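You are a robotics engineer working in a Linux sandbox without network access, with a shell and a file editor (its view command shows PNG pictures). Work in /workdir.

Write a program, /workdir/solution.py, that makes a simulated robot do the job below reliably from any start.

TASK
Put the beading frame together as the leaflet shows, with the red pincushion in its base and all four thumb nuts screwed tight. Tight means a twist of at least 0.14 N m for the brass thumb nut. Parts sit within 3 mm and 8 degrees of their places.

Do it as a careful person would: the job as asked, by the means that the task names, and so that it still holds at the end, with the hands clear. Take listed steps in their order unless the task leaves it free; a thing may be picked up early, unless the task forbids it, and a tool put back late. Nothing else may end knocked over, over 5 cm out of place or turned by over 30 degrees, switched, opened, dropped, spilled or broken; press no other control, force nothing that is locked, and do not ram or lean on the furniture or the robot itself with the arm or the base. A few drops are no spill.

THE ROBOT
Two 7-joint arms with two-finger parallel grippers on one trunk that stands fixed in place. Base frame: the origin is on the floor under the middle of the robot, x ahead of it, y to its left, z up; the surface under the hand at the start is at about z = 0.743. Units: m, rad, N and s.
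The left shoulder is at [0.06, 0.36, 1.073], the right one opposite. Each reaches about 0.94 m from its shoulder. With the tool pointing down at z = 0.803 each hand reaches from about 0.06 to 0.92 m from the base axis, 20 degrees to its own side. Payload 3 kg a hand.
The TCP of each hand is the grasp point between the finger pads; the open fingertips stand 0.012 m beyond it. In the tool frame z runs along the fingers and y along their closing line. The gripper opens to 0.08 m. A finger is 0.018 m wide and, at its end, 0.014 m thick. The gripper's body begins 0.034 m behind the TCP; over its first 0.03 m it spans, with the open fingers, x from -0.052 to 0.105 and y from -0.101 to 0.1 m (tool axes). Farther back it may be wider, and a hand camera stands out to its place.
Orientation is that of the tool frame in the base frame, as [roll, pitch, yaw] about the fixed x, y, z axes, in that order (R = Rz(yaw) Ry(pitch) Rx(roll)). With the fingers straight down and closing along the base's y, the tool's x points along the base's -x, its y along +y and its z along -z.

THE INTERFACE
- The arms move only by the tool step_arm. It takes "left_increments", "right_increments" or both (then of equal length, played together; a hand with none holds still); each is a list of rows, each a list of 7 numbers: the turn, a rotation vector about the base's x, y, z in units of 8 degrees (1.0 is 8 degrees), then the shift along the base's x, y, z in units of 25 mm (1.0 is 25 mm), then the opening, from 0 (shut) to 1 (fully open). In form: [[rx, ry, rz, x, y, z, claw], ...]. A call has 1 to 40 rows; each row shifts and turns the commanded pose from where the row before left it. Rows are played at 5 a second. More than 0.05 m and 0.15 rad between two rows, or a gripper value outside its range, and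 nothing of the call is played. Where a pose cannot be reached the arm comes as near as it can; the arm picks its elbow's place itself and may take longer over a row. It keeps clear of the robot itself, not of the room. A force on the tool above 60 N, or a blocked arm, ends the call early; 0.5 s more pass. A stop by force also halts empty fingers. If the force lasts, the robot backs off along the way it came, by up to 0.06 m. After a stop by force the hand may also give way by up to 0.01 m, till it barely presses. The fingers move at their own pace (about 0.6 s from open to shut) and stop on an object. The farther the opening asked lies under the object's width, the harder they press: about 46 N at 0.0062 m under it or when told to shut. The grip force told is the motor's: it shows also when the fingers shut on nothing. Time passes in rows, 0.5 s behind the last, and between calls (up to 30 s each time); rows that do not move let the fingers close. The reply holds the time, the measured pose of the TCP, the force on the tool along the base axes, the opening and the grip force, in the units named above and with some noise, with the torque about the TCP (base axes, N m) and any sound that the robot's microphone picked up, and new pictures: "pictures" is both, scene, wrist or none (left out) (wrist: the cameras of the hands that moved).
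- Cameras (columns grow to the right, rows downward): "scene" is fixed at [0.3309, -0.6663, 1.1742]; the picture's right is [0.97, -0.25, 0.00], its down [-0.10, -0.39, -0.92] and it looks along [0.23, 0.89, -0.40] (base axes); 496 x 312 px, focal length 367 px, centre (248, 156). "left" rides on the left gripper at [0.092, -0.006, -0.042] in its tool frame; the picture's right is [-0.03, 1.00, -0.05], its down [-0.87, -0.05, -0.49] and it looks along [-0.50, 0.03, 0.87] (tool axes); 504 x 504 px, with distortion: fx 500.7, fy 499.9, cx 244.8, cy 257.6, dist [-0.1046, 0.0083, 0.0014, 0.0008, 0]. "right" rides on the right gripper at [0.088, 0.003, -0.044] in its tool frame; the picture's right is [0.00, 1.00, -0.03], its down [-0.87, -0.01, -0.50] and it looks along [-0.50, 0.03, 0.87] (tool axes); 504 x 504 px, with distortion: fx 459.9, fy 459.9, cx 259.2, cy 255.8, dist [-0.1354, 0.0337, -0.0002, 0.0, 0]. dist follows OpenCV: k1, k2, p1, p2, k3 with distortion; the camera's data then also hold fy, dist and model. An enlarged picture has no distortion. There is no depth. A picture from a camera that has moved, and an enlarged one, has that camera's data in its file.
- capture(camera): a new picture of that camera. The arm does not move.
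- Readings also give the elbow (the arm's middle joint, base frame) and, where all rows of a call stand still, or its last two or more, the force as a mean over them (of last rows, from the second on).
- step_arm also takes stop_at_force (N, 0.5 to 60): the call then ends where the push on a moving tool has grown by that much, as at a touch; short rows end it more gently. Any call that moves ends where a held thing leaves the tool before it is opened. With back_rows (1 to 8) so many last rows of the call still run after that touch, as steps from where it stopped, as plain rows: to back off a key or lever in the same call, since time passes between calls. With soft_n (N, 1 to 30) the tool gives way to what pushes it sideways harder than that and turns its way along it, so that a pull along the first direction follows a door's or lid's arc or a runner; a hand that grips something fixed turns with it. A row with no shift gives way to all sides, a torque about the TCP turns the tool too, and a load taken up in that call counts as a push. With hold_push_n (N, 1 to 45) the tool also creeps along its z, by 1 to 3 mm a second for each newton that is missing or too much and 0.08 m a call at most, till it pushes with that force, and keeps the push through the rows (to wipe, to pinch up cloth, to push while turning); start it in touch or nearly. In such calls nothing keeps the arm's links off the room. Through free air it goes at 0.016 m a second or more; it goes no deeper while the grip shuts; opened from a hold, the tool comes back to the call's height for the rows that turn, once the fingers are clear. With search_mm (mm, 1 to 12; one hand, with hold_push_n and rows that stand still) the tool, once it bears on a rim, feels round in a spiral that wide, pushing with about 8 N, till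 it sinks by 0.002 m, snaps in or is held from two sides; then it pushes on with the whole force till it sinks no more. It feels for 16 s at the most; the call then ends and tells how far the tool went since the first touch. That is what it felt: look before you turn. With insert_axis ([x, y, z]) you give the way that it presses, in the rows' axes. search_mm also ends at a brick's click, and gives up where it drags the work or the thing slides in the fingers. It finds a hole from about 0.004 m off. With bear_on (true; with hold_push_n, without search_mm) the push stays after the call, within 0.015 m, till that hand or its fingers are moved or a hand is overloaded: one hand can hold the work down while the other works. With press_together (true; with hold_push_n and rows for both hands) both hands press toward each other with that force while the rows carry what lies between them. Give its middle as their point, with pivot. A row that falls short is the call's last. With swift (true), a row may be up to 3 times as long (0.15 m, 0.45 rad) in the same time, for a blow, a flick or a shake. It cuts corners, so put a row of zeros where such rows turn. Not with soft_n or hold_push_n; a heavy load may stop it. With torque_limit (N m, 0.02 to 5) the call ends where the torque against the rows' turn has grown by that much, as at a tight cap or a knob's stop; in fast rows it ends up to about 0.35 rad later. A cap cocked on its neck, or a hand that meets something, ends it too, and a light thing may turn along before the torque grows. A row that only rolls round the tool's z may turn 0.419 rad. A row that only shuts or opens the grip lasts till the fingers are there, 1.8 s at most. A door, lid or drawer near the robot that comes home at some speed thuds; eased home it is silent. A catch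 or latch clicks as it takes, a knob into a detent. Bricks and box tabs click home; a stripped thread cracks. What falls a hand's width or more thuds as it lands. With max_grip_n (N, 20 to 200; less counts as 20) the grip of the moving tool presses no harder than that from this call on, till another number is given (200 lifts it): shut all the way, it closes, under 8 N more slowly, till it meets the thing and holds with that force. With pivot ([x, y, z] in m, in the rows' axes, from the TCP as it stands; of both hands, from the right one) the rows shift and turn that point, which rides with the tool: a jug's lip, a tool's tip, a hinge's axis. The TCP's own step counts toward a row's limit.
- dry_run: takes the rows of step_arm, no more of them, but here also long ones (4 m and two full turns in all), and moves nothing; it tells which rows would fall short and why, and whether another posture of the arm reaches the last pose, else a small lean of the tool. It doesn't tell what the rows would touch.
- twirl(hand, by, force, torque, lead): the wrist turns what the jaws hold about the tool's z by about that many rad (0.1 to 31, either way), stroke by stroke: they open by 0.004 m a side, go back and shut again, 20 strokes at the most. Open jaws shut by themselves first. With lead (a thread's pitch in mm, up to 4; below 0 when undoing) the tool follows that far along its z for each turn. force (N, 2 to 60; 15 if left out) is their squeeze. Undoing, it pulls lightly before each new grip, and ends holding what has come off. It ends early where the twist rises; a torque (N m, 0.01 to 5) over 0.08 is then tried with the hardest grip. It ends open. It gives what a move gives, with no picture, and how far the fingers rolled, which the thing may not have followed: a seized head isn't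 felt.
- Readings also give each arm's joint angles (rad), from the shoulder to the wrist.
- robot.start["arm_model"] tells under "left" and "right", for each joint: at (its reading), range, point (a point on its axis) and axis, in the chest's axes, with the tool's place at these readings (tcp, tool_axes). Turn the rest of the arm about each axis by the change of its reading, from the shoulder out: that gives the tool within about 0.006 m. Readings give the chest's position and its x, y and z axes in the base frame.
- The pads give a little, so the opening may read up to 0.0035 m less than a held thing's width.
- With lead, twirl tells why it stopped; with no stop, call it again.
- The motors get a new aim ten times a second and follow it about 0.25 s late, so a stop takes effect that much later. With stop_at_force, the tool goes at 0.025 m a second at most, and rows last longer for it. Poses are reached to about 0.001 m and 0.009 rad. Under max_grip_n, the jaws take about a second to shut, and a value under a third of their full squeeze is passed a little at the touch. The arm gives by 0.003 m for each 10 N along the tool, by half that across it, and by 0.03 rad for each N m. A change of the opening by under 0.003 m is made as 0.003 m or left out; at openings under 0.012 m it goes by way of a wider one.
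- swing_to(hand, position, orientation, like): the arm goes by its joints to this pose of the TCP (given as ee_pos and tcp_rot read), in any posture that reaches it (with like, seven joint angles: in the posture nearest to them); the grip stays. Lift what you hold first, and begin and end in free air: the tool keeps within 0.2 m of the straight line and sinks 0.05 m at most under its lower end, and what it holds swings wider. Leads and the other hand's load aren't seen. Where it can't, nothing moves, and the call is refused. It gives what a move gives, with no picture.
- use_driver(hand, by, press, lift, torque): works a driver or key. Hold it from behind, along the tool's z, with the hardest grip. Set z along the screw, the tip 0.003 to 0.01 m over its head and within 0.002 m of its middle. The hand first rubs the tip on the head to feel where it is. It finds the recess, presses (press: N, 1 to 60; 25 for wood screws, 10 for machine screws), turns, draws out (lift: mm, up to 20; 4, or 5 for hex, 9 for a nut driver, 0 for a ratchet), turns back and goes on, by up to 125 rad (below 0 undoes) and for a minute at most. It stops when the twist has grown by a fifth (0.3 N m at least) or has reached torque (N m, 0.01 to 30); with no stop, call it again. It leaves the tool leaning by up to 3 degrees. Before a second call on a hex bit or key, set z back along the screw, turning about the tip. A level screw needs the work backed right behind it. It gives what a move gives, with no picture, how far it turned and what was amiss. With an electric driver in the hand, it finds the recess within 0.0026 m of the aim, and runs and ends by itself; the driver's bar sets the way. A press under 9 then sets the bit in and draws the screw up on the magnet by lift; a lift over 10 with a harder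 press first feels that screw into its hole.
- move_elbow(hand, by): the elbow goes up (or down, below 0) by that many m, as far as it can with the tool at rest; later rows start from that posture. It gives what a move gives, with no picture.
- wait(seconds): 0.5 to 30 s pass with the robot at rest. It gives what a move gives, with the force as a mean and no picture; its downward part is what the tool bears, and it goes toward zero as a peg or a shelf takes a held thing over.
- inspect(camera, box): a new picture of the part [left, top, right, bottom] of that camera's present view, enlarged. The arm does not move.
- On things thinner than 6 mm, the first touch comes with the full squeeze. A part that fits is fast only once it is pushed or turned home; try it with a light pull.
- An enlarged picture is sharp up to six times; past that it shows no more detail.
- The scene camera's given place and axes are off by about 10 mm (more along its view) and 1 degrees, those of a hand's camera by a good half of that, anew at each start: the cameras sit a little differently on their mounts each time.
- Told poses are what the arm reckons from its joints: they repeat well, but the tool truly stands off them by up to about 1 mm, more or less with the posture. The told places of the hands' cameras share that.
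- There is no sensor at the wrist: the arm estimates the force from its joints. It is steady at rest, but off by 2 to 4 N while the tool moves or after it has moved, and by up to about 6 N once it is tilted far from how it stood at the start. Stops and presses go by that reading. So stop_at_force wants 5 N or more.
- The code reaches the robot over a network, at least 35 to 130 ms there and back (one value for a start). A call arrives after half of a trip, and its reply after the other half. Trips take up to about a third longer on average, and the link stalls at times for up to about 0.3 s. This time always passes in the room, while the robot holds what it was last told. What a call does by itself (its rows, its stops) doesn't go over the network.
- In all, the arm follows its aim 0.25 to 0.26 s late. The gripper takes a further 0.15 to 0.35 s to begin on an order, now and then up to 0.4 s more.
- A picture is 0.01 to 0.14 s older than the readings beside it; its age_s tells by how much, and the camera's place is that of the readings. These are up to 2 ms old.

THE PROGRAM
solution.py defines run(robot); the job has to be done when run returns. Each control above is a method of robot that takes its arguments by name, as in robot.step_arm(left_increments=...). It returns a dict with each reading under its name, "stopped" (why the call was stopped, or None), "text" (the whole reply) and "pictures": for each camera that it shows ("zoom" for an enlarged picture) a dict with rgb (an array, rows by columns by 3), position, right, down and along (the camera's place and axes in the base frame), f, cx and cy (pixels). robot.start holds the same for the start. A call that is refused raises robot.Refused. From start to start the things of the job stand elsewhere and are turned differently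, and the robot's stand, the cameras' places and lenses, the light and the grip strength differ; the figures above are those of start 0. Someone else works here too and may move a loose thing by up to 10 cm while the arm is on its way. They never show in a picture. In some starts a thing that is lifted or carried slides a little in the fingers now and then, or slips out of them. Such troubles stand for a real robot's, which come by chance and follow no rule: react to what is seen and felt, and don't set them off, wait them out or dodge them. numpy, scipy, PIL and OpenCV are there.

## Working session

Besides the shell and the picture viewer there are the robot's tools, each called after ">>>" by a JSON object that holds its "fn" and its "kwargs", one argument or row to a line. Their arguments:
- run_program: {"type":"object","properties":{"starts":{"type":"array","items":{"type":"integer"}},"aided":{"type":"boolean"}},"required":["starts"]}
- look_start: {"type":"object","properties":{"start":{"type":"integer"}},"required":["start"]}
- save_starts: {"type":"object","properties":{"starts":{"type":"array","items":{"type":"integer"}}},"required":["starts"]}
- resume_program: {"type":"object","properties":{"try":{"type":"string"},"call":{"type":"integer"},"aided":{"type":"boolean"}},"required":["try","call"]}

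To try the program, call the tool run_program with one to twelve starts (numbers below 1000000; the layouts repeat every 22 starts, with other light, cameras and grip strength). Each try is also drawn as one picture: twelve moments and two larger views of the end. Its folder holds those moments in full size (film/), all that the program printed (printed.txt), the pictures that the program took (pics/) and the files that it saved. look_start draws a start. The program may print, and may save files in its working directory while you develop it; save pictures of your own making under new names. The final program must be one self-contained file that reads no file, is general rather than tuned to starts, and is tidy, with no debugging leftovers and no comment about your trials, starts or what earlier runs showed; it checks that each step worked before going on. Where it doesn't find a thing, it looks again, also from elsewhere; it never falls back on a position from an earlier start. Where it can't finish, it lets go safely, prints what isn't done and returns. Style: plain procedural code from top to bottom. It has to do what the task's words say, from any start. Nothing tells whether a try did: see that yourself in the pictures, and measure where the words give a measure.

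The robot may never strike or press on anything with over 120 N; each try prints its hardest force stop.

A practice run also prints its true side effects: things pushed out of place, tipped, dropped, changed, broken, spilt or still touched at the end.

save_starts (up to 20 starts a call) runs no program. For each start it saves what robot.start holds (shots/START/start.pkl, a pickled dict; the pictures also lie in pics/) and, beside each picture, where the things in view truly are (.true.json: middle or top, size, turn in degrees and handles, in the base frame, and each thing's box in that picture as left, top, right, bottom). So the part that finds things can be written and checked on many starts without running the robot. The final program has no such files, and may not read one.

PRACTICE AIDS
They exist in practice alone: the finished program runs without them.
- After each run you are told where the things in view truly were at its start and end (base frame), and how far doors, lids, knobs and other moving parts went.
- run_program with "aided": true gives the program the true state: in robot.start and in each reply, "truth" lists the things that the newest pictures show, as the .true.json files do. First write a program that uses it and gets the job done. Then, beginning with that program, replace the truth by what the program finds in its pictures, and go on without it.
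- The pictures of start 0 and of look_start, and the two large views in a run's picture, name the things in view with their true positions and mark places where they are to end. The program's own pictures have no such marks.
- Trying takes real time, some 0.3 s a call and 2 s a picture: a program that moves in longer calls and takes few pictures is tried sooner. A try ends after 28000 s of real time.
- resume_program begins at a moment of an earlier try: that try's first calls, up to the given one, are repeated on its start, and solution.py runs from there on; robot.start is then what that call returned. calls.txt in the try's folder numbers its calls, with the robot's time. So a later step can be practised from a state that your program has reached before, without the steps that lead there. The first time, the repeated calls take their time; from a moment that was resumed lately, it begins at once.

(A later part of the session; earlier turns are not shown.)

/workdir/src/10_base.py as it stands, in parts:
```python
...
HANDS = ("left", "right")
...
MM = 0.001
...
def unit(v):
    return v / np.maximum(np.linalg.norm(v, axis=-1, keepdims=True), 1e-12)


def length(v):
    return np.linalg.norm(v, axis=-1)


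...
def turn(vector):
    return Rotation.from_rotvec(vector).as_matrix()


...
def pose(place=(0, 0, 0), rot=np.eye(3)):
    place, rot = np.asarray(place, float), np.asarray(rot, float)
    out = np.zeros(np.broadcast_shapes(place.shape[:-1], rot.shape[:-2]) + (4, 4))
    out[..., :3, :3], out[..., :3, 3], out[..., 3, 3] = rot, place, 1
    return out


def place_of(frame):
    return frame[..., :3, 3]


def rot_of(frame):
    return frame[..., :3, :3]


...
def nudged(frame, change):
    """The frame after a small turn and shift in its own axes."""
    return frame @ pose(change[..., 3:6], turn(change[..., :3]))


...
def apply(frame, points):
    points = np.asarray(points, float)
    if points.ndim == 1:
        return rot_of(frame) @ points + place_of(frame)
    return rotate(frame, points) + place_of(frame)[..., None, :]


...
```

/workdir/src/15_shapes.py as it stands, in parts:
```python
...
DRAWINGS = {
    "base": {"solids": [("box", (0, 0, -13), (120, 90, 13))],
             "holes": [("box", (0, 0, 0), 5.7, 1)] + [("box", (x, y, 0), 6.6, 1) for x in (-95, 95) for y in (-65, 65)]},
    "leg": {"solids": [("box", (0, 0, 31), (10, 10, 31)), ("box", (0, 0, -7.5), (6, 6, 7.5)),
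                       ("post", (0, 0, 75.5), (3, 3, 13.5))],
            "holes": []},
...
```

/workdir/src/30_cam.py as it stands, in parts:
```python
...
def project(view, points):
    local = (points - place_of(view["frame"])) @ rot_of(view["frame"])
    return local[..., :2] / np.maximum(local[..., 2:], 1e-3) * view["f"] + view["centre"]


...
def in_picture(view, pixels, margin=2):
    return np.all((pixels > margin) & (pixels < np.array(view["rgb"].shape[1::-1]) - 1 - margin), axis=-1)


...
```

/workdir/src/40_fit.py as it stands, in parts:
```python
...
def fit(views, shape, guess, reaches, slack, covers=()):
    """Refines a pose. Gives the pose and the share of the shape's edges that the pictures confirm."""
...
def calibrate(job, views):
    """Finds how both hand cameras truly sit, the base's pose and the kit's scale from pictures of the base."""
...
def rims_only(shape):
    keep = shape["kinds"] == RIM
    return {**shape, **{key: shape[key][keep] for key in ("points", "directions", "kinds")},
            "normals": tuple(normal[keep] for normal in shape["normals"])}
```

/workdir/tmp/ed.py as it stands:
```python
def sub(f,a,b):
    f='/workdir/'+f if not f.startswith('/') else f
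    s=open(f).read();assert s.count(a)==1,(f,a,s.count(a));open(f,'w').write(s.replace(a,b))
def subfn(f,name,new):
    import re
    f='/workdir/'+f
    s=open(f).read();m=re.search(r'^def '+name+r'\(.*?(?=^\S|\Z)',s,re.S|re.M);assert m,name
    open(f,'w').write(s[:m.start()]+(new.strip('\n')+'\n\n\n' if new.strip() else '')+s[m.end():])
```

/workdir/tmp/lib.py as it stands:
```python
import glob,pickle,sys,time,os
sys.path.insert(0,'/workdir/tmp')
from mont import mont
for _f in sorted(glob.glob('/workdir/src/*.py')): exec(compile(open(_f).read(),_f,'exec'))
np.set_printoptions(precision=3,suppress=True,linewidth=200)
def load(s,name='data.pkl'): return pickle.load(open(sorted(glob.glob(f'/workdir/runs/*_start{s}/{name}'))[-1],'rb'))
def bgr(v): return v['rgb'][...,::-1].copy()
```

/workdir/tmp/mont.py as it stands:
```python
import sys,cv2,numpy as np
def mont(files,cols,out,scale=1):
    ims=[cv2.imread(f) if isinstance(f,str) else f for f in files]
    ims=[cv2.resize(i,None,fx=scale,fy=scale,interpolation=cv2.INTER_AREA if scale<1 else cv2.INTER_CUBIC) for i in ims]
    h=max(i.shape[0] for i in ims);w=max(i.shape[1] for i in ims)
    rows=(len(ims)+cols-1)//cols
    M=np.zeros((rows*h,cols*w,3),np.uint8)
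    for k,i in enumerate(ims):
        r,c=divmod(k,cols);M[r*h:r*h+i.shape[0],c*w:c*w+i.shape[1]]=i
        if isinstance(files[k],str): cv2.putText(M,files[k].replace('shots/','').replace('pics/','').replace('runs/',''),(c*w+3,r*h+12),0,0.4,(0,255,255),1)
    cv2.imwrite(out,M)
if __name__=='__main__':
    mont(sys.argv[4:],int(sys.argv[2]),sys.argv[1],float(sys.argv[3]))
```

>>> {"fn": "run_program", "kwargs": {
  "starts": [0,2,4,5,6,7,9,10,15,18,20,21],
  "aided": true
}}

```text
start 0: the program ran to its end; ended at 187 s after 137 calls; force stops 0; side effects: none; picture: runs/010_start0/film.png
truly, at the start (base frame, m): red pincushion middle [0.76, -0.07, 0.766], turned 88.0 degrees; frame leg middle [0.702, -0.054, 0.796], turned 71.0 degrees; frame leg middle [0.685, -0.103, 0.796], turned 157.0 degrees; frame leg middle [0.652, -0.037, 0.796], turned 174.0 degrees; frame leg middle [0.635, -0.086, 0.796], turned 71.0 degrees; side slat middle [0.535, 0.36, 0.767], turned 92.0 degrees; taped roller middle [0.552, 0.452, 0.772], turned -174.0 degrees; side slat middle [0.551, 0.411, 0.767], turned 95.0 degrees; taped roller middle [0.544, 0.505, 0.772], turned 4.0 degrees; brass thumb nut middle [0.48, 0.132, 0.75], turned -179.0 degrees; brass thumb nut middle [0.535, -0.239, 0.75], turned 47.0 degrees; brass thumb nut middle [0.478, -0.137, 0.75], turned -8.0 degrees; brass thumb nut middle [0.706, -0.192, 0.759], turned 176.0 degrees; leg block middle [0.636, -0.059, 0.753], turned -109.0 degrees; nut board middle [0.655, -0.215, 0.748], turned -93.0 degrees; spray bottle middle [0.895, -0.238, 0.878], turned -68.0 degrees
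truly, at the end (base frame, m): red pincushion middle [0.76, -0.07, 0.766], turned 88.0 degrees; frame leg middle [0.702, -0.054, 0.796], turned 71.0 degrees; frame leg middle [0.685, -0.103, 0.796], turned 157.0 degrees; frame leg middle [0.652, -0.037, 0.796], turned 174.0 degrees; frame leg middle [0.635, -0.086, 0.796], turned 71.0 degrees; side slat middle [0.535, 0.36, 0.767], turned 92.0 degrees; taped roller middle [0.552, 0.452, 0.772], turned -174.0 degrees; side slat middle [0.551, 0.411, 0.767], turned 95.0 degrees; taped roller middle [0.544, 0.505, 0.772], turned 4.0 degrees; brass thumb nut middle [0.48, 0.132, 0.75], turned -179.0 degrees; brass thumb nut middle [0.535, -0.239, 0.75], turned 47.0 degrees; brass thumb nut middle [0.478, -0.137, 0.75], turned -8.0 degrees; brass thumb nut middle [0.706, -0.192, 0.759], turned 176.0 degrees; spray bottle middle [0.895, -0.238, 0.878], turned -68.0 degrees; pink flower trim middle [0.617, -0.357, 0.765], turned -14.0 degrees; nut board middle [0.655, -0.215, 0.748], turned -93.0 degrees
True 14

start 2: the program ran to its end; ended at 175 s after 137 calls; force stops 1, the hardest at 60 N; side effects: none; picture: runs/010_start2/film.png
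truly, at the start (base frame, m): red pincushion middle [0.514, -0.284, 0.757], turned 91.0 degrees; frame leg middle [0.697, -0.159, 0.79], turned 87.0 degrees; frame leg middle [0.695, -0.215, 0.79], turned -107.0 degrees; frame leg middle [0.642, -0.157, 0.79], turned -93.0 degrees; frame leg middle [0.639, -0.213, 0.79], turned -97.0 degrees; side slat middle [0.568, 0.21, 0.757], turned 111.0 degrees; taped roller middle [0.56, 0.315, 0.763], turned -163.0 degrees; side slat middle [0.555, 0.266, 0.757], turned 113.0 degrees; taped roller middle [0.546, 0.362, 0.763], turned 17.0 degrees; brass thumb nut middle [0.492, -0.082, 0.74], turned 163.0 degrees; brass thumb nut middle [0.671, -0.418, 0.74], turned 166.0 degrees; brass thumb nut middle [0.626, -0.354, 0.75], turned 2.0 degrees; brass thumb nut middle [0.758, -0.231, 0.74], turned 142.0 degrees; nut board middle [0.623, -0.312, 0.738], turned -101.0 degrees; bar board middle [0.568, 0.29, 0.743], turned -73.0 degrees; pink flower trim middle [0.591, -0.513, 0.752], turned -20.0 degrees
truly, at the end (base frame, m): red pincushion middle [0.514, -0.284, 0.757], turned 91.0 degrees; frame leg middle [0.697, -0.159, 0.79], turned 87.0 degrees; frame leg middle [0.695, -0.215, 0.79], turned -107.0 degrees; frame leg middle [0.642, -0.157, 0.79], turned -93.0 degrees; frame leg middle [0.639, -0.213, 0.79], turned -97.0 degrees; side slat middle [0.568, 0.21, 0.757], turned 111.0 degrees; taped roller middle [0.56, 0.315, 0.763], turned -163.0 degrees; side slat middle [0.555, 0.266, 0.757], turned 113.0 degrees; taped roller middle [0.546, 0.362, 0.763], turned 17.0 degrees; brass thumb nut middle [0.492, -0.082, 0.74], turned 163.0 degrees; brass thumb nut middle [0.671, -0.418, 0.74], turned 166.0 degrees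; brass thumb nut middle [0.626, -0.354, 0.75], turned 2.0 degrees; brass thumb nut middle [0.758, -0.231, 0.74], turned 142.0 degrees; leg block middle [0.632, -0.184, 0.743], turned -93.0 degrees; beading frame base middle [0.683, 0.012, 0.746], turned -90.0 degrees; nut board middle [0.623, -0.312, 0.738], turned -101.0 degrees
True 14

start 4: the program ran to its end; ended at 188 s after 137 calls; force stops 1, the hardest at 70 N; side effects: none; picture: runs/010_start4/film.png
truly, at the start (base frame, m): red pincushion middle [0.529, -0.247, 0.771], turned 80.0 degrees; frame leg middle [0.75, -0.247, 0.802], turned 56.0 degrees; frame leg middle [0.721, -0.291, 0.802], turned 65.0 degrees; frame leg middle [0.706, -0.218, 0.802], turned 53.0 degrees; frame leg middle [0.677, -0.262, 0.802], turned 56.0 degrees; side slat middle [0.722, 0.164, 0.775], turned -85.0 degrees; taped roller middle [0.697, 0.252, 0.78], turned -170.0 degrees; side slat middle [0.718, 0.211, 0.775], turned 95.0 degrees; taped roller middle [0.709, 0.306, 0.78], turned 5.0 degrees; brass thumb nut middle [0.753, -0.346, 0.755], turned -127.0 degrees; brass thumb nut middle [0.837, -0.414, 0.755], turned 84.0 degrees; brass thumb nut middle [0.609, -0.307, 0.766], turned -63.0 degrees; brass thumb nut middle [0.73, -0.407, 0.755], turned 140.0 degrees; nut board middle [0.617, -0.359, 0.754], turned -112.0 degrees; purple flower trim middle [0.602, -0.494, 0.768], turned -76.0 degrees; leg block middle [0.685, -0.235, 0.758], turned -124.0 degrees
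truly, at the end (base frame, m): red pincushion middle [0.529, -0.247, 0.771], turned 80.0 degrees; frame leg middle [0.75, -0.247, 0.802], turned 56.0 degrees; frame leg middle [0.721, -0.291, 0.802], turned 65.0 degrees; frame leg middle [0.706, -0.218, 0.802], turned 53.0 degrees; frame leg middle [0.677, -0.262, 0.802], turned 56.0 degrees; side slat middle [0.722, 0.164, 0.775], turned -85.0 degrees; taped roller middle [0.697, 0.252, 0.78], turned -170.0 degrees; side slat middle [0.718, 0.211, 0.775], turned 95.0 degrees; taped roller middle [0.709, 0.306, 0.78], turned 5.0 degrees; brass thumb nut middle [0.753, -0.346, 0.755], turned -127.0 degrees; brass thumb nut middle [0.837, -0.414, 0.755], turned 84.0 degrees; brass thumb nut middle [0.609, -0.307, 0.766], turned -63.0 degrees; brass thumb nut middle [0.73, -0.407, 0.755], turned 140.0 degrees; leg block middle [0.685, -0.235, 0.758], turned -124.0 degrees; nut board middle [0.617, -0.359, 0.754], turned -112.0 degrees; purple flower trim middle [0.602, -0.494, 0.768], turned -76.0 degrees
True 14

start 5: the program ran to its end; ended at 177 s after 137 calls; force stops 0; side effects: none; picture: runs/010_start5/film.png
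truly, at the start (base frame, m): red pincushion middle [0.347, -0.283, 0.771], turned -64.0 degrees; frame leg middle [0.712, -0.149, 0.803], turned 153.0 degrees; frame leg middle [0.696, -0.202, 0.803], turned -20.0 degrees; frame leg middle [0.66, -0.133, 0.803], turned 73.0 degrees; frame leg middle [0.644, -0.186, 0.803], turned 156.0 degrees; side slat middle [0.68, 0.292, 0.773], turned 59.0 degrees; taped roller middle [0.728, 0.386, 0.779], turned 154.0 degrees; side slat middle [0.72, 0.337, 0.773], turned 55.0 degrees; taped roller middle [0.75, 0.43, 0.779], turned -26.0 degrees; brass thumb nut middle [0.502, -0.073, 0.754], turned 72.0 degrees; brass thumb nut middle [0.673, -0.302, 0.754], turned -100.0 degrees; brass thumb nut middle [0.526, -0.304, 0.764], turned 172.0 degrees; brass thumb nut middle [0.478, -0.213, 0.754], turned -108.0 degrees; glue bottle middle [0.477, 0.357, 0.835], turned -172.0 degrees; pink flower trim middle [0.599, -0.437, 0.767], turned -21.0 degrees; nut board middle [0.568, -0.309, 0.752], turned -100.0 degrees
truly, at the end (base frame, m): red pincushion middle [0.347, -0.283, 0.771], turned -64.0 degrees; frame leg middle [0.712, -0.149, 0.803], turned 153.0 degrees; frame leg middle [0.696, -0.202, 0.803], turned -20.0 degrees; frame leg middle [0.66, -0.133, 0.803], turned 73.0 degrees; frame leg middle [0.644, -0.186, 0.803], turned 156.0 degrees; side slat middle [0.68, 0.292, 0.773], turned 59.0 degrees; taped roller middle [0.728, 0.386, 0.779], turned 154.0 degrees; side slat middle [0.72, 0.337, 0.773], turned 55.0 degrees; taped roller middle [0.75, 0.43, 0.779], turned -26.0 degrees; brass thumb nut middle [0.502, -0.073, 0.754], turned 72.0 degrees; brass thumb nut middle [0.673, -0.302, 0.754], turned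 -100.0 degrees; brass thumb nut middle [0.526, -0.304, 0.764], turned 172.0 degrees; brass thumb nut middle [0.478, -0.213, 0.754], turned -108.0 degrees; beading frame base middle [0.629, 0.088, 0.76], turned -148.0 degrees; leg block middle [0.643, -0.157, 0.757], turned -107.0 degrees; nut board middle [0.568, -0.309, 0.752], turned -100.0 degrees
True 14

start 6: the program ran to its end; ended at 190 s after 137 calls; force stops 0; side effects: none; picture: runs/010_start6/film.png
truly, at the start (base frame, m): red pincushion middle [0.839, -0.294, 0.758], turned -132.0 degrees; frame leg middle [0.737, -0.12, 0.79], turned 99.0 degrees; frame leg middle [0.746, -0.175, 0.79], turned -90.0 degrees; frame leg middle [0.682, -0.129, 0.79], turned 99.0 degrees; frame leg middle [0.691, -0.184, 0.79], turned 99.0 degrees; side slat middle [0.619, 0.226, 0.76], turned -71.0 degrees; taped roller middle [0.603, 0.323, 0.766], turned 16.0 degrees; side slat middle [0.587, 0.263, 0.76], turned 117.0 degrees; taped roller middle [0.571, 0.364, 0.766], turned 19.0 degrees; brass thumb nut middle [0.55, -0.104, 0.741], turned -55.0 degrees; brass thumb nut middle [0.75, -0.325, 0.746], turned 87.0 degrees; brass thumb nut middle [0.786, -0.371, 0.741], turned 40.0 degrees; brass thumb nut middle [0.601, -0.251, 0.741], turned 115.0 degrees; beading frame base middle [0.663, 0.056, 0.747], turned -82.0 degrees; bar board middle [0.595, 0.294, 0.744], turned -71.0 degrees; leg block middle [0.678, -0.158, 0.744], turned -81.0 degrees
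truly, at the end (base frame, m): red pincushion middle [0.839, -0.294, 0.758], turned -132.0 degrees; frame leg middle [0.737, -0.12, 0.79], turned 99.0 degrees; frame leg middle [0.746, -0.175, 0.79], turned -90.0 degrees; frame leg middle [0.682, -0.129, 0.79], turned 99.0 degrees; frame leg middle [0.691, -0.184, 0.79], turned 99.0 degrees; side slat middle [0.619, 0.226, 0.76], turned -71.0 degrees; taped roller middle [0.603, 0.323, 0.766], turned 16.0 degrees; side slat middle [0.587, 0.263, 0.76], turned 117.0 degrees; taped roller middle [0.571, 0.364, 0.766], turned 19.0 degrees; brass thumb nut middle [0.55, -0.104, 0.741], turned -55.0 degrees; brass thumb nut middle [0.75, -0.325, 0.746], turned 87.0 degrees; brass thumb nut middle [0.786, -0.371, 0.741], turned 40.0 degrees; brass thumb nut middle [0.601, -0.251, 0.741], turned 115.0 degrees; leg block middle [0.678, -0.158, 0.744], turned -81.0 degrees; beading frame base middle [0.663, 0.056, 0.747], turned -82.0 degrees; nut board middle [0.678, -0.335, 0.739], turned -90.0 degrees
True 14

start 7: the program ran to its end; ended at 183 s after 137 calls; force stops 1, the hardest at 63 N; side effects: none; picture: runs/010_start7/film.png
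truly, at the start (base frame, m): red pincushion middle [0.832, -0.317, 0.76], turned 168.0 degrees; frame leg middle [0.832, -0.167, 0.792], turned -105.0 degrees; frame leg middle [0.815, -0.219, 0.792], turned -122.0 degrees; frame leg middle [0.78, -0.151, 0.792], turned 73.0 degrees; frame leg middle [0.763, -0.203, 0.792], turned 73.0 degrees; side slat middle [0.799, 0.225, 0.761], turned 73.0 degrees; taped roller middle [0.838, 0.305, 0.767], turned 166.0 degrees; side slat middle [0.829, 0.261, 0.761], turned -109.0 degrees; taped roller middle [0.841, 0.365, 0.767], turned 168.0 degrees; brass thumb nut middle [0.662, -0.058, 0.743], turned 91.0 degrees; brass thumb nut middle [0.678, -0.366, 0.747], turned -86.0 degrees; brass thumb nut middle [0.889, -0.201, 0.743], turned -15.0 degrees; brass thumb nut middle [0.639, -0.274, 0.743], turned 101.0 degrees; glue bottle middle [0.569, 0.159, 0.824], turned 32.0 degrees; spray bottle middle [0.59, 0.308, 0.871], turned -145.0 degrees; purple flower trim middle [0.709, -0.438, 0.758], turned -47.0 degrees
truly, at the end (base frame, m): frame leg middle [0.832, -0.167, 0.792], turned -105.0 degrees; frame leg middle [0.78, -0.151, 0.792], turned 73.0 degrees; frame leg middle [0.763, -0.203, 0.792], turned 73.0 degrees; side slat middle [0.799, 0.225, 0.761], turned 73.0 degrees; taped roller middle [0.838, 0.305, 0.767], turned 166.0 degrees; side slat middle [0.829, 0.261, 0.761], turned -109.0 degrees; taped roller middle [0.841, 0.365, 0.767], turned 168.0 degrees; brass thumb nut middle [0.662, -0.058, 0.743], turned 91.0 degrees; brass thumb nut middle [0.639, -0.274, 0.743], turned 101.0 degrees; leg block middle [0.763, -0.174, 0.746], turned -107.0 degrees; nut board middle [0.725, -0.305, 0.741],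 turned -95.0 degrees; beading frame base middle [0.819, 0.022, 0.749], turned -103.0 degrees; glue bottle middle [0.569, 0.159, 0.824], turned 32.0 degrees
True 14

start 9: the program ran to its end; ended at 216 s after 140 calls; force stops 0; side effects: none; picture: runs/010_start9/film.png
truly, at the start (base frame, m): red pincushion middle [0.871, 0.199, 0.77], turned 5.0 degrees; frame leg middle [0.687, 0.154, 0.801], turned 33.0 degrees; frame leg middle [0.715, 0.109, 0.801], turned 40.0 degrees; frame leg middle [0.641, 0.126, 0.801], turned 19.0 degrees; frame leg middle [0.67, 0.081, 0.801], turned 122.0 degrees; side slat middle [0.523, 0.505, 0.771], turned -84.0 degrees; taped roller middle [0.518, 0.591, 0.777], turned -173.0 degrees; side slat middle [0.529, 0.548, 0.771], turned 100.0 degrees; taped roller middle [0.527, 0.643, 0.777], turned -173.0 degrees; brass thumb nut middle [0.607, -0.024, 0.753], turned 109.0 degrees; brass thumb nut middle [0.712, -0.065, 0.763], turned -126.0 degrees; brass thumb nut middle [0.615, -0.102, 0.753], turned -152.0 degrees; brass thumb nut middle [0.801, -0.037, 0.753], turned -147.0 degrees; purple flower trim middle [0.677, -0.183, 0.768], turned -43.0 degrees; nut board middle [0.703, -0.056, 0.751], turned -83.0 degrees; pink flower trim middle [0.689, -0.254, 0.768], turned -80.0 degrees
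truly, at the end (base frame, m): red pincushion middle [0.871, 0.199, 0.77], turned 5.0 degrees; frame leg middle [0.687, 0.154, 0.801], turned 33.0 degrees; frame leg middle [0.715, 0.109, 0.801], turned 40.0 degrees; frame leg middle [0.641, 0.126, 0.801], turned 19.0 degrees; frame leg middle [0.67, 0.081, 0.801], turned 122.0 degrees; side slat middle [0.523, 0.505, 0.771], turned -84.0 degrees; taped roller middle [0.518, 0.591, 0.777], turned -173.0 degrees; side slat middle [0.529, 0.548, 0.771], turned 100.0 degrees; brass thumb nut middle [0.607, -0.024, 0.753], turned 109.0 degrees; brass thumb nut middle [0.712, -0.065, 0.763], turned -126.0 degrees; brass thumb nut middle [0.615, -0.102, 0.753], turned -152.0 degrees; brass thumb nut middle [0.801, -0.037, 0.753], turned -147.0 degrees; nut board middle [0.703, -0.056, 0.751], turned -83.0 degrees; leg block middle [0.648, 0.099, 0.756], turned -58.0 degrees; purple flower trim middle [0.677, -0.183, 0.768], turned -43.0 degrees; pink flower trim middle [0.744, -0.171, 0.768], turned -6.0 degrees
True 14

start 10: the program ran to its end; ended at 182 s after 137 calls; force stops 0; side effects: none; picture: runs/010_start10/film.png
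truly, at the start (base frame, m): red pincushion middle [0.51, 0.117, 0.759], turned -63.0 degrees; frame leg middle [0.796, -0.039, 0.792], turned -72.0 degrees; frame leg middle [0.803, -0.093, 0.792], turned -163.0 degrees; frame leg middle [0.742, -0.046, 0.792], turned -166.0 degrees; frame leg middle [0.749, -0.1, 0.792], turned 97.0 degrees; side slat middle [0.502, 0.318, 0.76], turned 78.0 degrees; taped roller middle [0.521, 0.427, 0.768], turned -173.0 degrees; side slat middle [0.527, 0.373, 0.762], turned -89.0 degrees; taped roller middle [0.502, 0.467, 0.768], turned 8.0 degrees; brass thumb nut middle [0.826, 0.099, 0.743], turned -176.0 degrees; brass thumb nut middle [0.643, -0.329, 0.743], turned 108.0 degrees; brass thumb nut middle [0.587, -0.191, 0.743], turned -44.0 degrees; brass thumb nut middle [0.71, -0.202, 0.748], turned 151.0 degrees; bar board middle [0.512, 0.395, 0.747], turned -82.0 degrees; leg block middle [0.736, -0.074, 0.746], turned -83.0 degrees; beading frame base middle [0.673, 0.131, 0.749], turned -75.0 degrees
truly, at the end (base frame, m): red pincushion middle [0.51, 0.117, 0.759], turned -63.0 degrees; frame leg middle [0.796, -0.039, 0.792], turned -72.0 degrees; frame leg middle [0.803, -0.093, 0.792], turned -163.0 degrees; frame leg middle [0.742, -0.046, 0.792], turned -166.0 degrees; frame leg middle [0.749, -0.1, 0.792], turned 97.0 degrees; side slat middle [0.502, 0.318, 0.76], turned 78.0 degrees; taped roller middle [0.521, 0.427, 0.768], turned -173.0 degrees; side slat middle [0.527, 0.373, 0.762], turned -89.0 degrees; taped roller middle [0.502, 0.467, 0.768], turned 8.0 degrees; brass thumb nut middle [0.826, 0.099, 0.743], turned -176.0 degrees; brass thumb nut middle [0.643, -0.329, 0.743], turned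 108.0 degrees; brass thumb nut middle [0.587, -0.191, 0.743], turned -44.0 degrees; brass thumb nut middle [0.71, -0.202, 0.748], turned 151.0 degrees; purple flower trim middle [0.685, -0.399, 0.756], turned -37.0 degrees; pink flower trim middle [0.751, -0.379, 0.756], turned 0.0 degrees; nut board middle [0.788, -0.224, 0.741], turned 118.0 degrees
True 14

start 15: the program ran to its end; ended at 194 s after 137 calls; force stops 0; side effects: none; picture: runs/010_start15/film.png
truly, at the start (base frame, m): red pincushion middle [0.398, 0.117, 0.76], turned 44.0 degrees; frame leg middle [0.653, 0.093, 0.791], turned -61.0 degrees; frame leg middle [0.668, 0.043, 0.791], turned 27.0 degrees; frame leg middle [0.603, 0.078, 0.791], turned 103.0 degrees; frame leg middle [0.618, 0.028, 0.791], turned -172.0 degrees; side slat middle [0.572, 0.505, 0.764], turned 105.0 degrees; taped roller middle [0.548, 0.591, 0.77], turned -170.0 degrees; side slat middle [0.557, 0.544, 0.764], turned -70.0 degrees; taped roller middle [0.539, 0.638, 0.77], turned 10.0 degrees; brass thumb nut middle [0.431, 0.196, 0.744], turned 82.0 degrees; brass thumb nut middle [0.768, -0.072, 0.744], turned 96.0 degrees; brass thumb nut middle [0.582, -0.156, 0.75], turned 99.0 degrees; brass thumb nut middle [0.421, -0.032, 0.744], turned 82.0 degrees; glue bottle middle [0.334, 0.477, 0.825], turned 38.0 degrees; bar board middle [0.553, 0.566, 0.749], turned -80.0 degrees; leg block middle [0.603, 0.05, 0.747], turned -73.0 degrees
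truly, at the end (base frame, m): red pincushion middle [0.398, 0.117, 0.76], turned 44.0 degrees; frame leg middle [0.653, 0.093, 0.791], turned -61.0 degrees; frame leg middle [0.668, 0.043, 0.791], turned 27.0 degrees; frame leg middle [0.603, 0.078, 0.791], turned 103.0 degrees; frame leg middle [0.618, 0.028, 0.791], turned -172.0 degrees; side slat middle [0.572, 0.505, 0.764], turned 105.0 degrees; taped roller middle [0.548, 0.591, 0.77], turned -170.0 degrees; side slat middle [0.557, 0.544, 0.764], turned -70.0 degrees; taped roller middle [0.539, 0.638, 0.77], turned 10.0 degrees; brass thumb nut middle [0.431, 0.196, 0.744], turned 82.0 degrees; brass thumb nut middle [0.768, -0.072, 0.744], turned 96.0 degrees; brass thumb nut middle [0.582, -0.156, 0.75], turned 99.0 degrees; brass thumb nut middle [0.421, -0.032, 0.744], turned 82.0 degrees; pink flower trim middle [0.614, -0.231, 0.758], turned -15.0 degrees; nut board middle [0.649, -0.092, 0.743], turned -84.0 degrees; purple flower trim middle [0.551, -0.233, 0.758], turned -52.0 degrees
True 14

start 18: the program ran to its end; ended at 181 s after 137 calls; force stops 0; side effects: none; picture: runs/010_start18/film.png
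truly, at the start (base frame, m): red pincushion middle [0.517, 0.063, 0.761], turned 173.0 degrees; frame leg middle [0.784, -0.081, 0.793], turned 104.0 degrees; frame leg middle [0.79, -0.134, 0.793], turned 179.0 degrees; frame leg middle [0.731, -0.087, 0.793], turned 96.0 degrees; frame leg middle [0.737, -0.14, 0.793], turned 96.0 degrees; side slat middle [0.769, 0.265, 0.764], turned -71.0 degrees; taped roller middle [0.739, 0.35, 0.77], turned -154.0 degrees; side slat middle [0.734, 0.307, 0.764], turned 118.0 degrees; taped roller middle [0.719, 0.408, 0.77], turned 19.0 degrees; brass thumb nut middle [0.676, -0.258, 0.745], turned -81.0 degrees; brass thumb nut middle [0.712, -0.207, 0.754], turned 88.0 degrees; brass thumb nut middle [0.582, -0.262, 0.745], turned 150.0 degrees; brass thumb nut middle [0.584, -0.12, 0.745], turned 159.0 degrees; bar board middle [0.745, 0.335, 0.748], turned -71.0 degrees; spray bottle middle [0.615, 0.556, 0.873], turned 52.0 degrees; beading frame base middle [0.7, 0.071, 0.75], turned -85.0 degrees
truly, at the end (base frame, m): red pincushion middle [0.517, 0.063, 0.761], turned 173.0 degrees; frame leg middle [0.784, -0.081, 0.793], turned 104.0 degrees; frame leg middle [0.79, -0.134, 0.793], turned 179.0 degrees; frame leg middle [0.731, -0.087, 0.793], turned 96.0 degrees; frame leg middle [0.737, -0.14, 0.793], turned 96.0 degrees; side slat middle [0.769, 0.265, 0.764], turned -71.0 degrees; taped roller middle [0.739, 0.35, 0.77], turned -154.0 degrees; side slat middle [0.734, 0.307, 0.764], turned 118.0 degrees; taped roller middle [0.719, 0.408, 0.77], turned 19.0 degrees; brass thumb nut middle [0.676, -0.258, 0.745], turned -81.0 degrees; brass thumb nut middle [0.712, -0.207, 0.754], turned 88.0 degrees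; brass thumb nut middle [0.582, -0.262, 0.745], turned 150.0 degrees; brass thumb nut middle [0.584, -0.12, 0.745], turned 159.0 degrees; nut board middle [0.76, -0.263, 0.743], turned -92.0 degrees; pink flower trim middle [0.731, -0.413, 0.759], turned -4.0 degrees; purple flower trim middle [0.668, -0.427, 0.759], turned -41.0 degrees
True 14

start 20: the program ran to its end; ended at 220 s after 140 calls; force stops 0; side effects: none; picture: runs/010_start20/film.png
truly, at the start (base frame, m): red pincushion middle [0.549, -0.186, 0.771], turned 36.0 degrees; frame leg middle [0.81, -0.046, 0.804], turned -86.0 degrees; frame leg middle [0.824, -0.1, 0.804], turned -167.0 degrees; frame leg middle [0.756, -0.06, 0.804], turned -171.0 degrees; frame leg middle [0.77, -0.114, 0.804], turned -168.0 degrees; side slat middle [0.772, 0.316, 0.771], turned 123.0 degrees; taped roller middle [0.673, 0.387, 0.777], turned -134.0 degrees; side slat middle [0.734, 0.363, 0.771], turned 120.0 degrees; taped roller middle [0.651, 0.433, 0.777], turned 42.0 degrees; brass thumb nut middle [0.867, -0.307, 0.754], turned -38.0 degrees; brass thumb nut middle [0.802, -0.188, 0.763], turned 162.0 degrees; brass thumb nut middle [0.901, -0.114, 0.754], turned 142.0 degrees; brass thumb nut middle [0.632, -0.095, 0.754], turned -42.0 degrees; beading frame base middle [0.683, 0.089, 0.76], turned -76.0 degrees; spray bottle middle [0.461, 0.495, 0.882], turned -23.0 degrees; bar board middle [0.705, 0.374, 0.756], turned -48.0 degrees
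truly, at the end (base frame, m): red pincushion middle [0.549, -0.186, 0.771], turned 36.0 degrees; frame leg middle [0.81, -0.046, 0.804], turned -86.0 degrees; frame leg middle [0.824, -0.1, 0.804], turned -167.0 degrees; frame leg middle [0.756, -0.06, 0.804], turned -171.0 degrees; frame leg middle [0.77, -0.114, 0.804], turned -168.0 degrees; side slat middle [0.772, 0.316, 0.771], turned 123.0 degrees; taped roller middle [0.673, 0.387, 0.777], turned -134.0 degrees; side slat middle [0.734, 0.363, 0.771], turned 120.0 degrees; taped roller middle [0.651, 0.433, 0.777], turned 42.0 degrees; brass thumb nut middle [0.867, -0.307, 0.754], turned -38.0 degrees; brass thumb nut middle [0.802, -0.188, 0.763], turned 162.0 degrees; brass thumb nut middle [0.901, -0.114, 0.754], turned 142.0 degrees; brass thumb nut middle [0.632, -0.095, 0.754], turned -42.0 degrees; pink flower trim middle [0.789, -0.4, 0.769], turned -16.0 degrees; pink flower trim middle [0.853, -0.436, 0.769], turned 58.0 degrees; purple flower trim middle [0.788, -0.471, 0.769], turned 21.0 degrees
True 14

start 21: the program ran to its end; ended at 185 s after 137 calls; force stops 0; side effects: none; picture: runs/010_start21/film.png
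truly, at the start (base frame, m): red pincushion middle [0.531, -0.137, 0.762], turned 78.0 degrees; frame leg middle [0.749, -0.101, 0.794], turned 88.0 degrees; frame leg middle [0.747, -0.154, 0.794], turned -14.0 degrees; frame leg middle [0.695, -0.099, 0.794], turned 83.0 degrees; frame leg middle [0.694, -0.153, 0.794], turned 88.0 degrees; side slat middle [0.725, 0.334, 0.764], turned 110.0 degrees; taped roller middle [0.688, 0.431, 0.77], turned -163.0 degrees; side slat middle [0.718, 0.389, 0.764], turned 111.0 degrees; taped roller middle [0.662, 0.466, 0.77], turned -159.0 degrees; brass thumb nut middle [0.713, -0.323, 0.746], turned -170.0 degrees; brass thumb nut middle [0.641, -0.193, 0.746], turned 104.0 degrees; brass thumb nut middle [0.534, -0.009, 0.746], turned -167.0 degrees; brass thumb nut middle [0.525, -0.063, 0.746], turned 1.0 degrees; purple flower trim middle [0.56, -0.392, 0.76], turned -62.0 degrees; beading frame base middle [0.663, 0.13, 0.752], turned -136.0 degrees; pink flower trim middle [0.623, -0.402, 0.76], turned -25.0 degrees
truly, at the end (base frame, m): red pincushion middle [0.531, -0.137, 0.762], turned 78.0 degrees; frame leg middle [0.749, -0.101, 0.794], turned 88.0 degrees; frame leg middle [0.747, -0.154, 0.794], turned -14.0 degrees; frame leg middle [0.695, -0.099, 0.794], turned 83.0 degrees; frame leg middle [0.694, -0.153, 0.794], turned 88.0 degrees; side slat middle [0.725, 0.334, 0.764], turned 110.0 degrees; taped roller middle [0.688, 0.431, 0.77], turned -163.0 degrees; side slat middle [0.718, 0.389, 0.764], turned 111.0 degrees; taped roller middle [0.662, 0.466, 0.77], turned -159.0 degrees; brass thumb nut middle [0.713, -0.323, 0.746], turned -170.0 degrees; brass thumb nut middle [0.641, -0.193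, 0.746], turned 104.0 degrees; brass thumb nut middle [0.534, -0.009, 0.746], turned -167.0 degrees; brass thumb nut middle [0.525, -0.063, 0.746], turned 1.0 degrees; pink flower trim middle [0.623, -0.402, 0.76], turned -25.0 degrees; pink flower trim middle [0.678, -0.447, 0.76], turned 49.0 degrees; nut board middle [0.601, -0.276, 0.744], turned -108.0 degrees
True 14
```

```bash
cd /workdir; cat > tmp/c2.py <<'E'
import sys;sys.path.insert(0,'/workdir/tmp')
from lib import *
for s in map(int,sys.argv[1:]):
    d=load(s);job=d['job'];line=f"{s} base {place_of(job['base'])} s={job['scale']:.4f} table {job['table']:.4f}/{d['truth']['red pincushion'][0]['foot_top_z'][0]}"
    for dc in (0,.5,-1):
        for v in d['cal']+d['survey']: v['centre']=v['centre']+dc;v['frame']=v['told']
        calibrate(job,d['cal'])
        sh=rims_only(job['shapes']['base'])
        for v in d['cal']+d['survey']: v['frame']=v['told']@job['mount_error'][v['hand']]
        for key in('cal','survey'):
            out=[]
            for v in d[key]:
                f,sc=fit([v],sh,job['base'],(2,1,1),[1e-6,1e-6,.1,.1,.1,1e-6])
                if sc>.6: out.append((place_of(f)-place_of(job['base']))[:2]*1e3)
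            line+=f" {key[0]}{np.sqrt(np.mean(np.square(out))):.2f}"
        line+=' |'
    print(line,np.std([place_of(m) for m in job['told_mounts']['left']],0).mean().round(5)*1e3)
E
python3 tmp/c2.py 0 2 4 5 6 7 9 10 15 18 20 21
```

```text
0 base [0.624 0.155 0.768] s=0.9336 table 0.7433/0.743 c0.29 s1.14 | c0.29 s1.11 | c0.28 s1.25 | 0.16
2 base [0.683 0.012 0.759] s=0.9964 table 0.7326/0.733 c0.21 s0.78 | c0.20 s0.97 | c0.22 s0.82 | 0.12999999999999998
4 base [ 0.756 -0.022  0.774] s=0.9339 table 0.7495/0.749 c0.46 s0.69 | c0.45 s0.86 | c0.48 s0.55 | 0.11
5 base [0.629 0.088 0.772] s=0.9776 table 0.7470/0.747 c0.23 s0.50 | c0.23 s0.49 | c0.23 s0.74 | 0.13999999999999999
6 base [0.663 0.057 0.759] s=0.9961 table 0.7335/0.734 c0.32 s1.18 | c0.32 s1.05 | c0.32 s1.40 | 0.15
7 base [0.819 0.021 0.76 ] s=0.9734 table 0.7346/0.736 c0.47 s0.47 | c0.46 s0.72 | c0.47 s0.42 | 0.13999999999999999
9 base [0.668 0.346 0.771] s=0.9527 table 0.7461/0.747 c0.42 s0.78 | c0.42 s0.73 | c0.41 s1.03 | 0.13999999999999999
10 base [0.672 0.131 0.762] s=0.9766 table 0.7363/0.736 c0.35 s0.62 | c0.35 s0.63 | c0.35 s0.77 | 0.13999999999999999
15 base [0.581 0.288 0.763] s=0.9290 table 0.7390/0.738 c1.03 s1.36 | c1.02 s1.43 | c1.03 s1.32 | 0.13999999999999999
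18 base [0.7   0.073 0.763] s=0.9629 table 0.7383/0.738 c0.42 s1.72 | c0.43 s1.59 | c0.42 s1.95 | 0.16
20 base [0.683 0.089 0.772] s=1.0007 table 0.7464/0.747 c0.15 s0.57 | c0.15 s0.46 | c0.15 s0.68 | 0.16
21 base [0.663 0.129 0.764] s=0.9612 table 0.7395/0.739 c0.23 s0.24 | c0.24 s0.34 | c0.23 s0.51 | 0.16
```

```bash
cd /workdir
python3 - <<'E'
import sys;sys.path.insert(0,'/workdir/tmp')
from lib import *
ims=[]
for s in (2,4,7,9):
    d=load(s)
    print(s,[place_of(v['told']).round(2).tolist() for v in d['survey'][5:9]],[v['now']['left_wrist_force'] for v in d['survey'][5:8]])
    ims+=[bgr(v) for v in d['survey'][4:8]]
mont(ims,8,'tmp/m1.png',.38)
E
```

```text
2 [[0.56, 0.44, 1.26], [0.42, 0.51, 1.3], [0.44, 0.52, 1.29], [0.56, -0.1, 1.26]] [[0.0, -0.4, -0.5], [0.5, 0.8, 0.7], [2.3, -2.3, -0.8]]
4 [[0.56, 0.44, 1.26], [0.42, 0.51, 1.3], [0.5, 0.54, 1.27], [0.56, -0.1, 1.26]] [[-0.7, -2.2, 0.2], [0.2, -0.6, -0.5], [0.2, -2.0, 0.9]]
7 [[0.56, 0.44, 1.26], [0.42, 0.51, 1.3], [0.54, 0.57, 1.27], [0.56, -0.1, 1.26]] [[-1.3, -0.9, -1.5], [0.9, -2.4, -1.3], [-0.1, -2.9, -0.8]]
9 [[0.56, 0.44, 1.26], [0.42, 0.51, 1.3], [0.56, 0.58, 1.26], [0.56, -0.1, 1.26]] [[1.1, -0.7, 0.7], [1.5, -0.5, 0.1], [1.0, -1.0, -0.4]]
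```

View /workdir/tmp/m1.png

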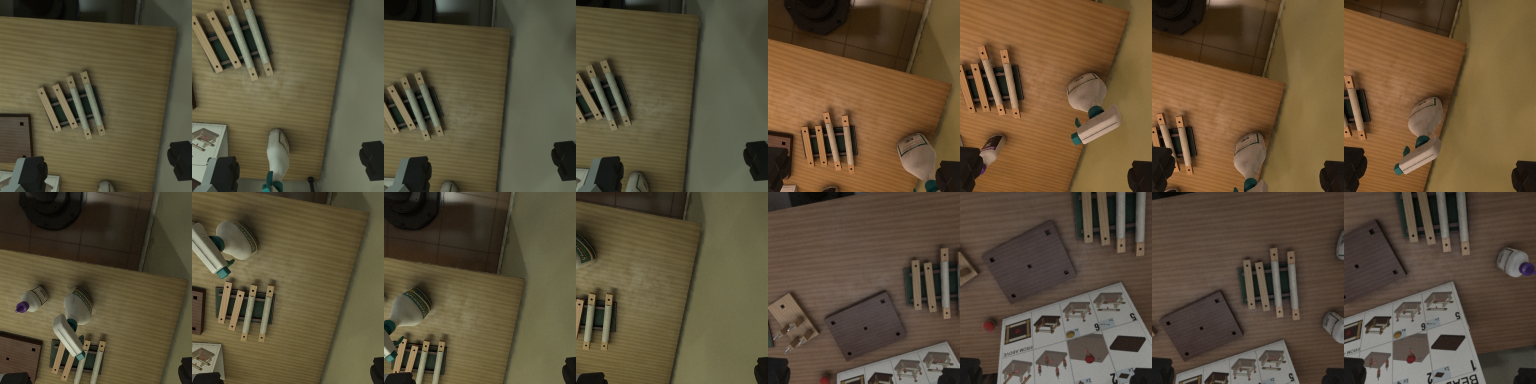

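```bash
cd /workdir
cat > tmp/c3.py <<'E'
import sys;sys.path.insert(0,'/workdir/tmp')
from lib import *
np.set_printoptions(precision=2)
for s in map(int,sys.argv[1:]):
  d=load(s);job=d['job'];sh=rims_only(job['shapes']['base']);S=np.array([h[1] for h in DRAWINGS['base']['holes']])*MM*job['scale']
  for h in HANDS:
    V=[v for v in d['cal']+d['survey'] if v['hand']==h];O=[]
    am=job['now']['arm_model'][h]
    def fk(q):
        R=np.eye(3);t=np.zeros(3);A=[];Pn=[]
        for a,p,dq in zip(am['axis'],am['point'],np.array(q)-am['at']):
            a=unit(np.array(a));p=np.array(p);A.append(R@a);Pn.append(R@p+t+[0,0,1.073]);r=turn(a*dq);t=t+R@(p-r@p);R=R@r
        return np.array(A),np.array(Pn)
    for v in V:
        v['frame']=v['told']@job['mount_error'][h]
        if not in_picture(v,project(v,apply(job['base'],S)),8).all(): continue
        f,sc=fit([v],sh,job['base'],(3,2,1,1,.5),[.05]*6)
        if sc>.7: O.append((v,project(v,apply(f,S)),*fk(v['now'][h+'_joint angles'])))
    def res(x):
        B=nudged(job['base'],np.r_[0,0,x[6:10]]);P=apply(B,S*(1+x[10]));out=[]
        for v,q,A,Pn in O:
            c=nudged(v['frame'],x[:6]);e=x[11:18];p=place_of(c)
            c=pose(p+e@np.cross(A,p-Pn),turn(e@A)@rot_of(c))
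            out.append((project(dict(v,frame=c),P)-q)/v['f']*length(P-p)[:,None]*1e3)
        return np.array(out)
    line=f'{s} {h[0]} n={len(O)}'
    for w in(1e6,100):
        r=least_squares(lambda x:np.r_[res(x).ravel(),x[11:]*w],np.zeros(18),x_scale=1e-3);e=res(r.x)
        line+=f' rms {e.std():.2f} (within {(e-e.mean(1,keepdims=True)).std():.2f}) dB {r.x[7:10]*1e3}'
    print(line,r.x[11:17]*1e3)
E
python3 tmp/c3.py 0 4 6 7 9 10 15 18
```

```text
0 l n=11 rms 0.13 (within 0.06) dB [0.01 0.26 0.31] rms 0.11 (within 0.06) dB [-0.53  0.25  0.54] [ 0.   -0.86 -0.35  0.34 -0.64  0.16]
0 r n=7 rms 0.08 (within 0.06) dB [-0.13 -0.36 -0.08] rms 0.06 (within 0.06) dB [ 0.38 -0.15 -0.08] [ 0.01  0.05 -0.3   0.37 -0.56  0.12]
4 l n=10 rms 0.18 (within 0.08) dB [ 0.56  0.38 -1.02] rms 0.10 (within 0.05) dB [-1.43  1.04 -0.97] [ 0.01 -0.88 -1.84  0.9  -1.35 -0.32]
4 r n=11 rms 0.14 (within 0.06) dB [-0.68  0.06 -1.62] rms 0.08 (within 0.05) dB [-0.05  1.49 -1.51] [ 0.01 -0.94 -1.13 -0.24 -0.98 -0.54]
6 l n=10 rms 0.21 (within 0.08) dB [-0.17 -0.21  0.26] rms 0.13 (within 0.09) dB [-2.12  1.48  1.57] [-0.01 -1.7  -3.47 -0.07 -0.14  0.41]
6 r n=9 rms 0.20 (within 0.09) dB [-0.09  0.38  0.05] rms 0.13 (within 0.10) dB [-0.94 -0.77  0.42] [-0.02 -0.46  1.85  0.83 -0.07  0.56]
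7 l n=9 rms 0.12 (within 0.07) dB [ 0.07 -0.77  0.33] rms 0.10 (within 0.05) dB [ 0.45 -0.47  1.02] [-0.02 -1.21  0.79  0.26 -0.7  -0.08]
7 r n=9 rms 0.14 (within 0.07) dB [-0.06  0.5   0.15] rms 0.12 (within 0.07) dB [ 0.63  1.7  -0.15] [ 0.   -0.37 -1.63  0.18  0.25 -0.8 ]
9 l n=12 rms 0.21 (within 0.09) dB [-0.08  0.16  1.23] rms 0.14 (within 0.07) dB [-0.03  0.19  0.34] [ 0.01 -0.08  0.3   1.58 -0.07 -1.89]
9 r n=7 rms 0.11 (within 0.04) dB [-0.25 -0.22 -0.91] rms 0.08 (within 0.04) dB [-0.01 -0.42 -1.2 ] [-0.   -0.8  -0.84  1.04  1.64 -0.1 ]
10 l n=12 rms 0.16 (within 0.06) dB [-0.33  0.29 -0.91] rms 0.12 (within 0.06) dB [ 0.38 -0.38 -0.68] [-0.01 -0.8  -0.55 -0.01 -1.26  0.27]
10 r n=9 rms 0.11 (within 0.06) dB [ 0.29 -0.49 -0.79] rms 0.09 (within 0.05) dB [-0.73 -0.86 -0.24] [-0.01  0.14 -1.02 -0.74 -0.37  0.79]
15 l n=12 rms 0.45 (within 0.14) dB [ 1.47  0.53 -1.64] rms 0.09 (within 0.06) dB [-0.23  0.58 -1.93] [-0.02  0.27 -0.14 -0.78 -3.93  1.99]
15 r n=7 rms 0.16 (within 0.06) dB [-1.4   0.02 -1.45] rms 0.11 (within 0.05) dB [-0.59 -0.68 -0.75] [ 0.   -0.53 -0.27  0.71  0.14  1.19]
18 l n=10 rms 0.22 (within 0.10) dB [ 0.39  0.42 -0.89] rms 0.15 (within 0.11) dB [-1.07  0.65 -0.59] [-0.02  0.54 -2.74 -0.01  1.36  0.31]
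18 r n=9 rms 0.21 (within 0.11) dB [-0.63  0.2  -0.8 ] rms 0.13 (within 0.09) dB [ 1.36  0.17 -0.59] [ 0.01  1.98 -1.46 -1.5  -1.02  2.16]
```

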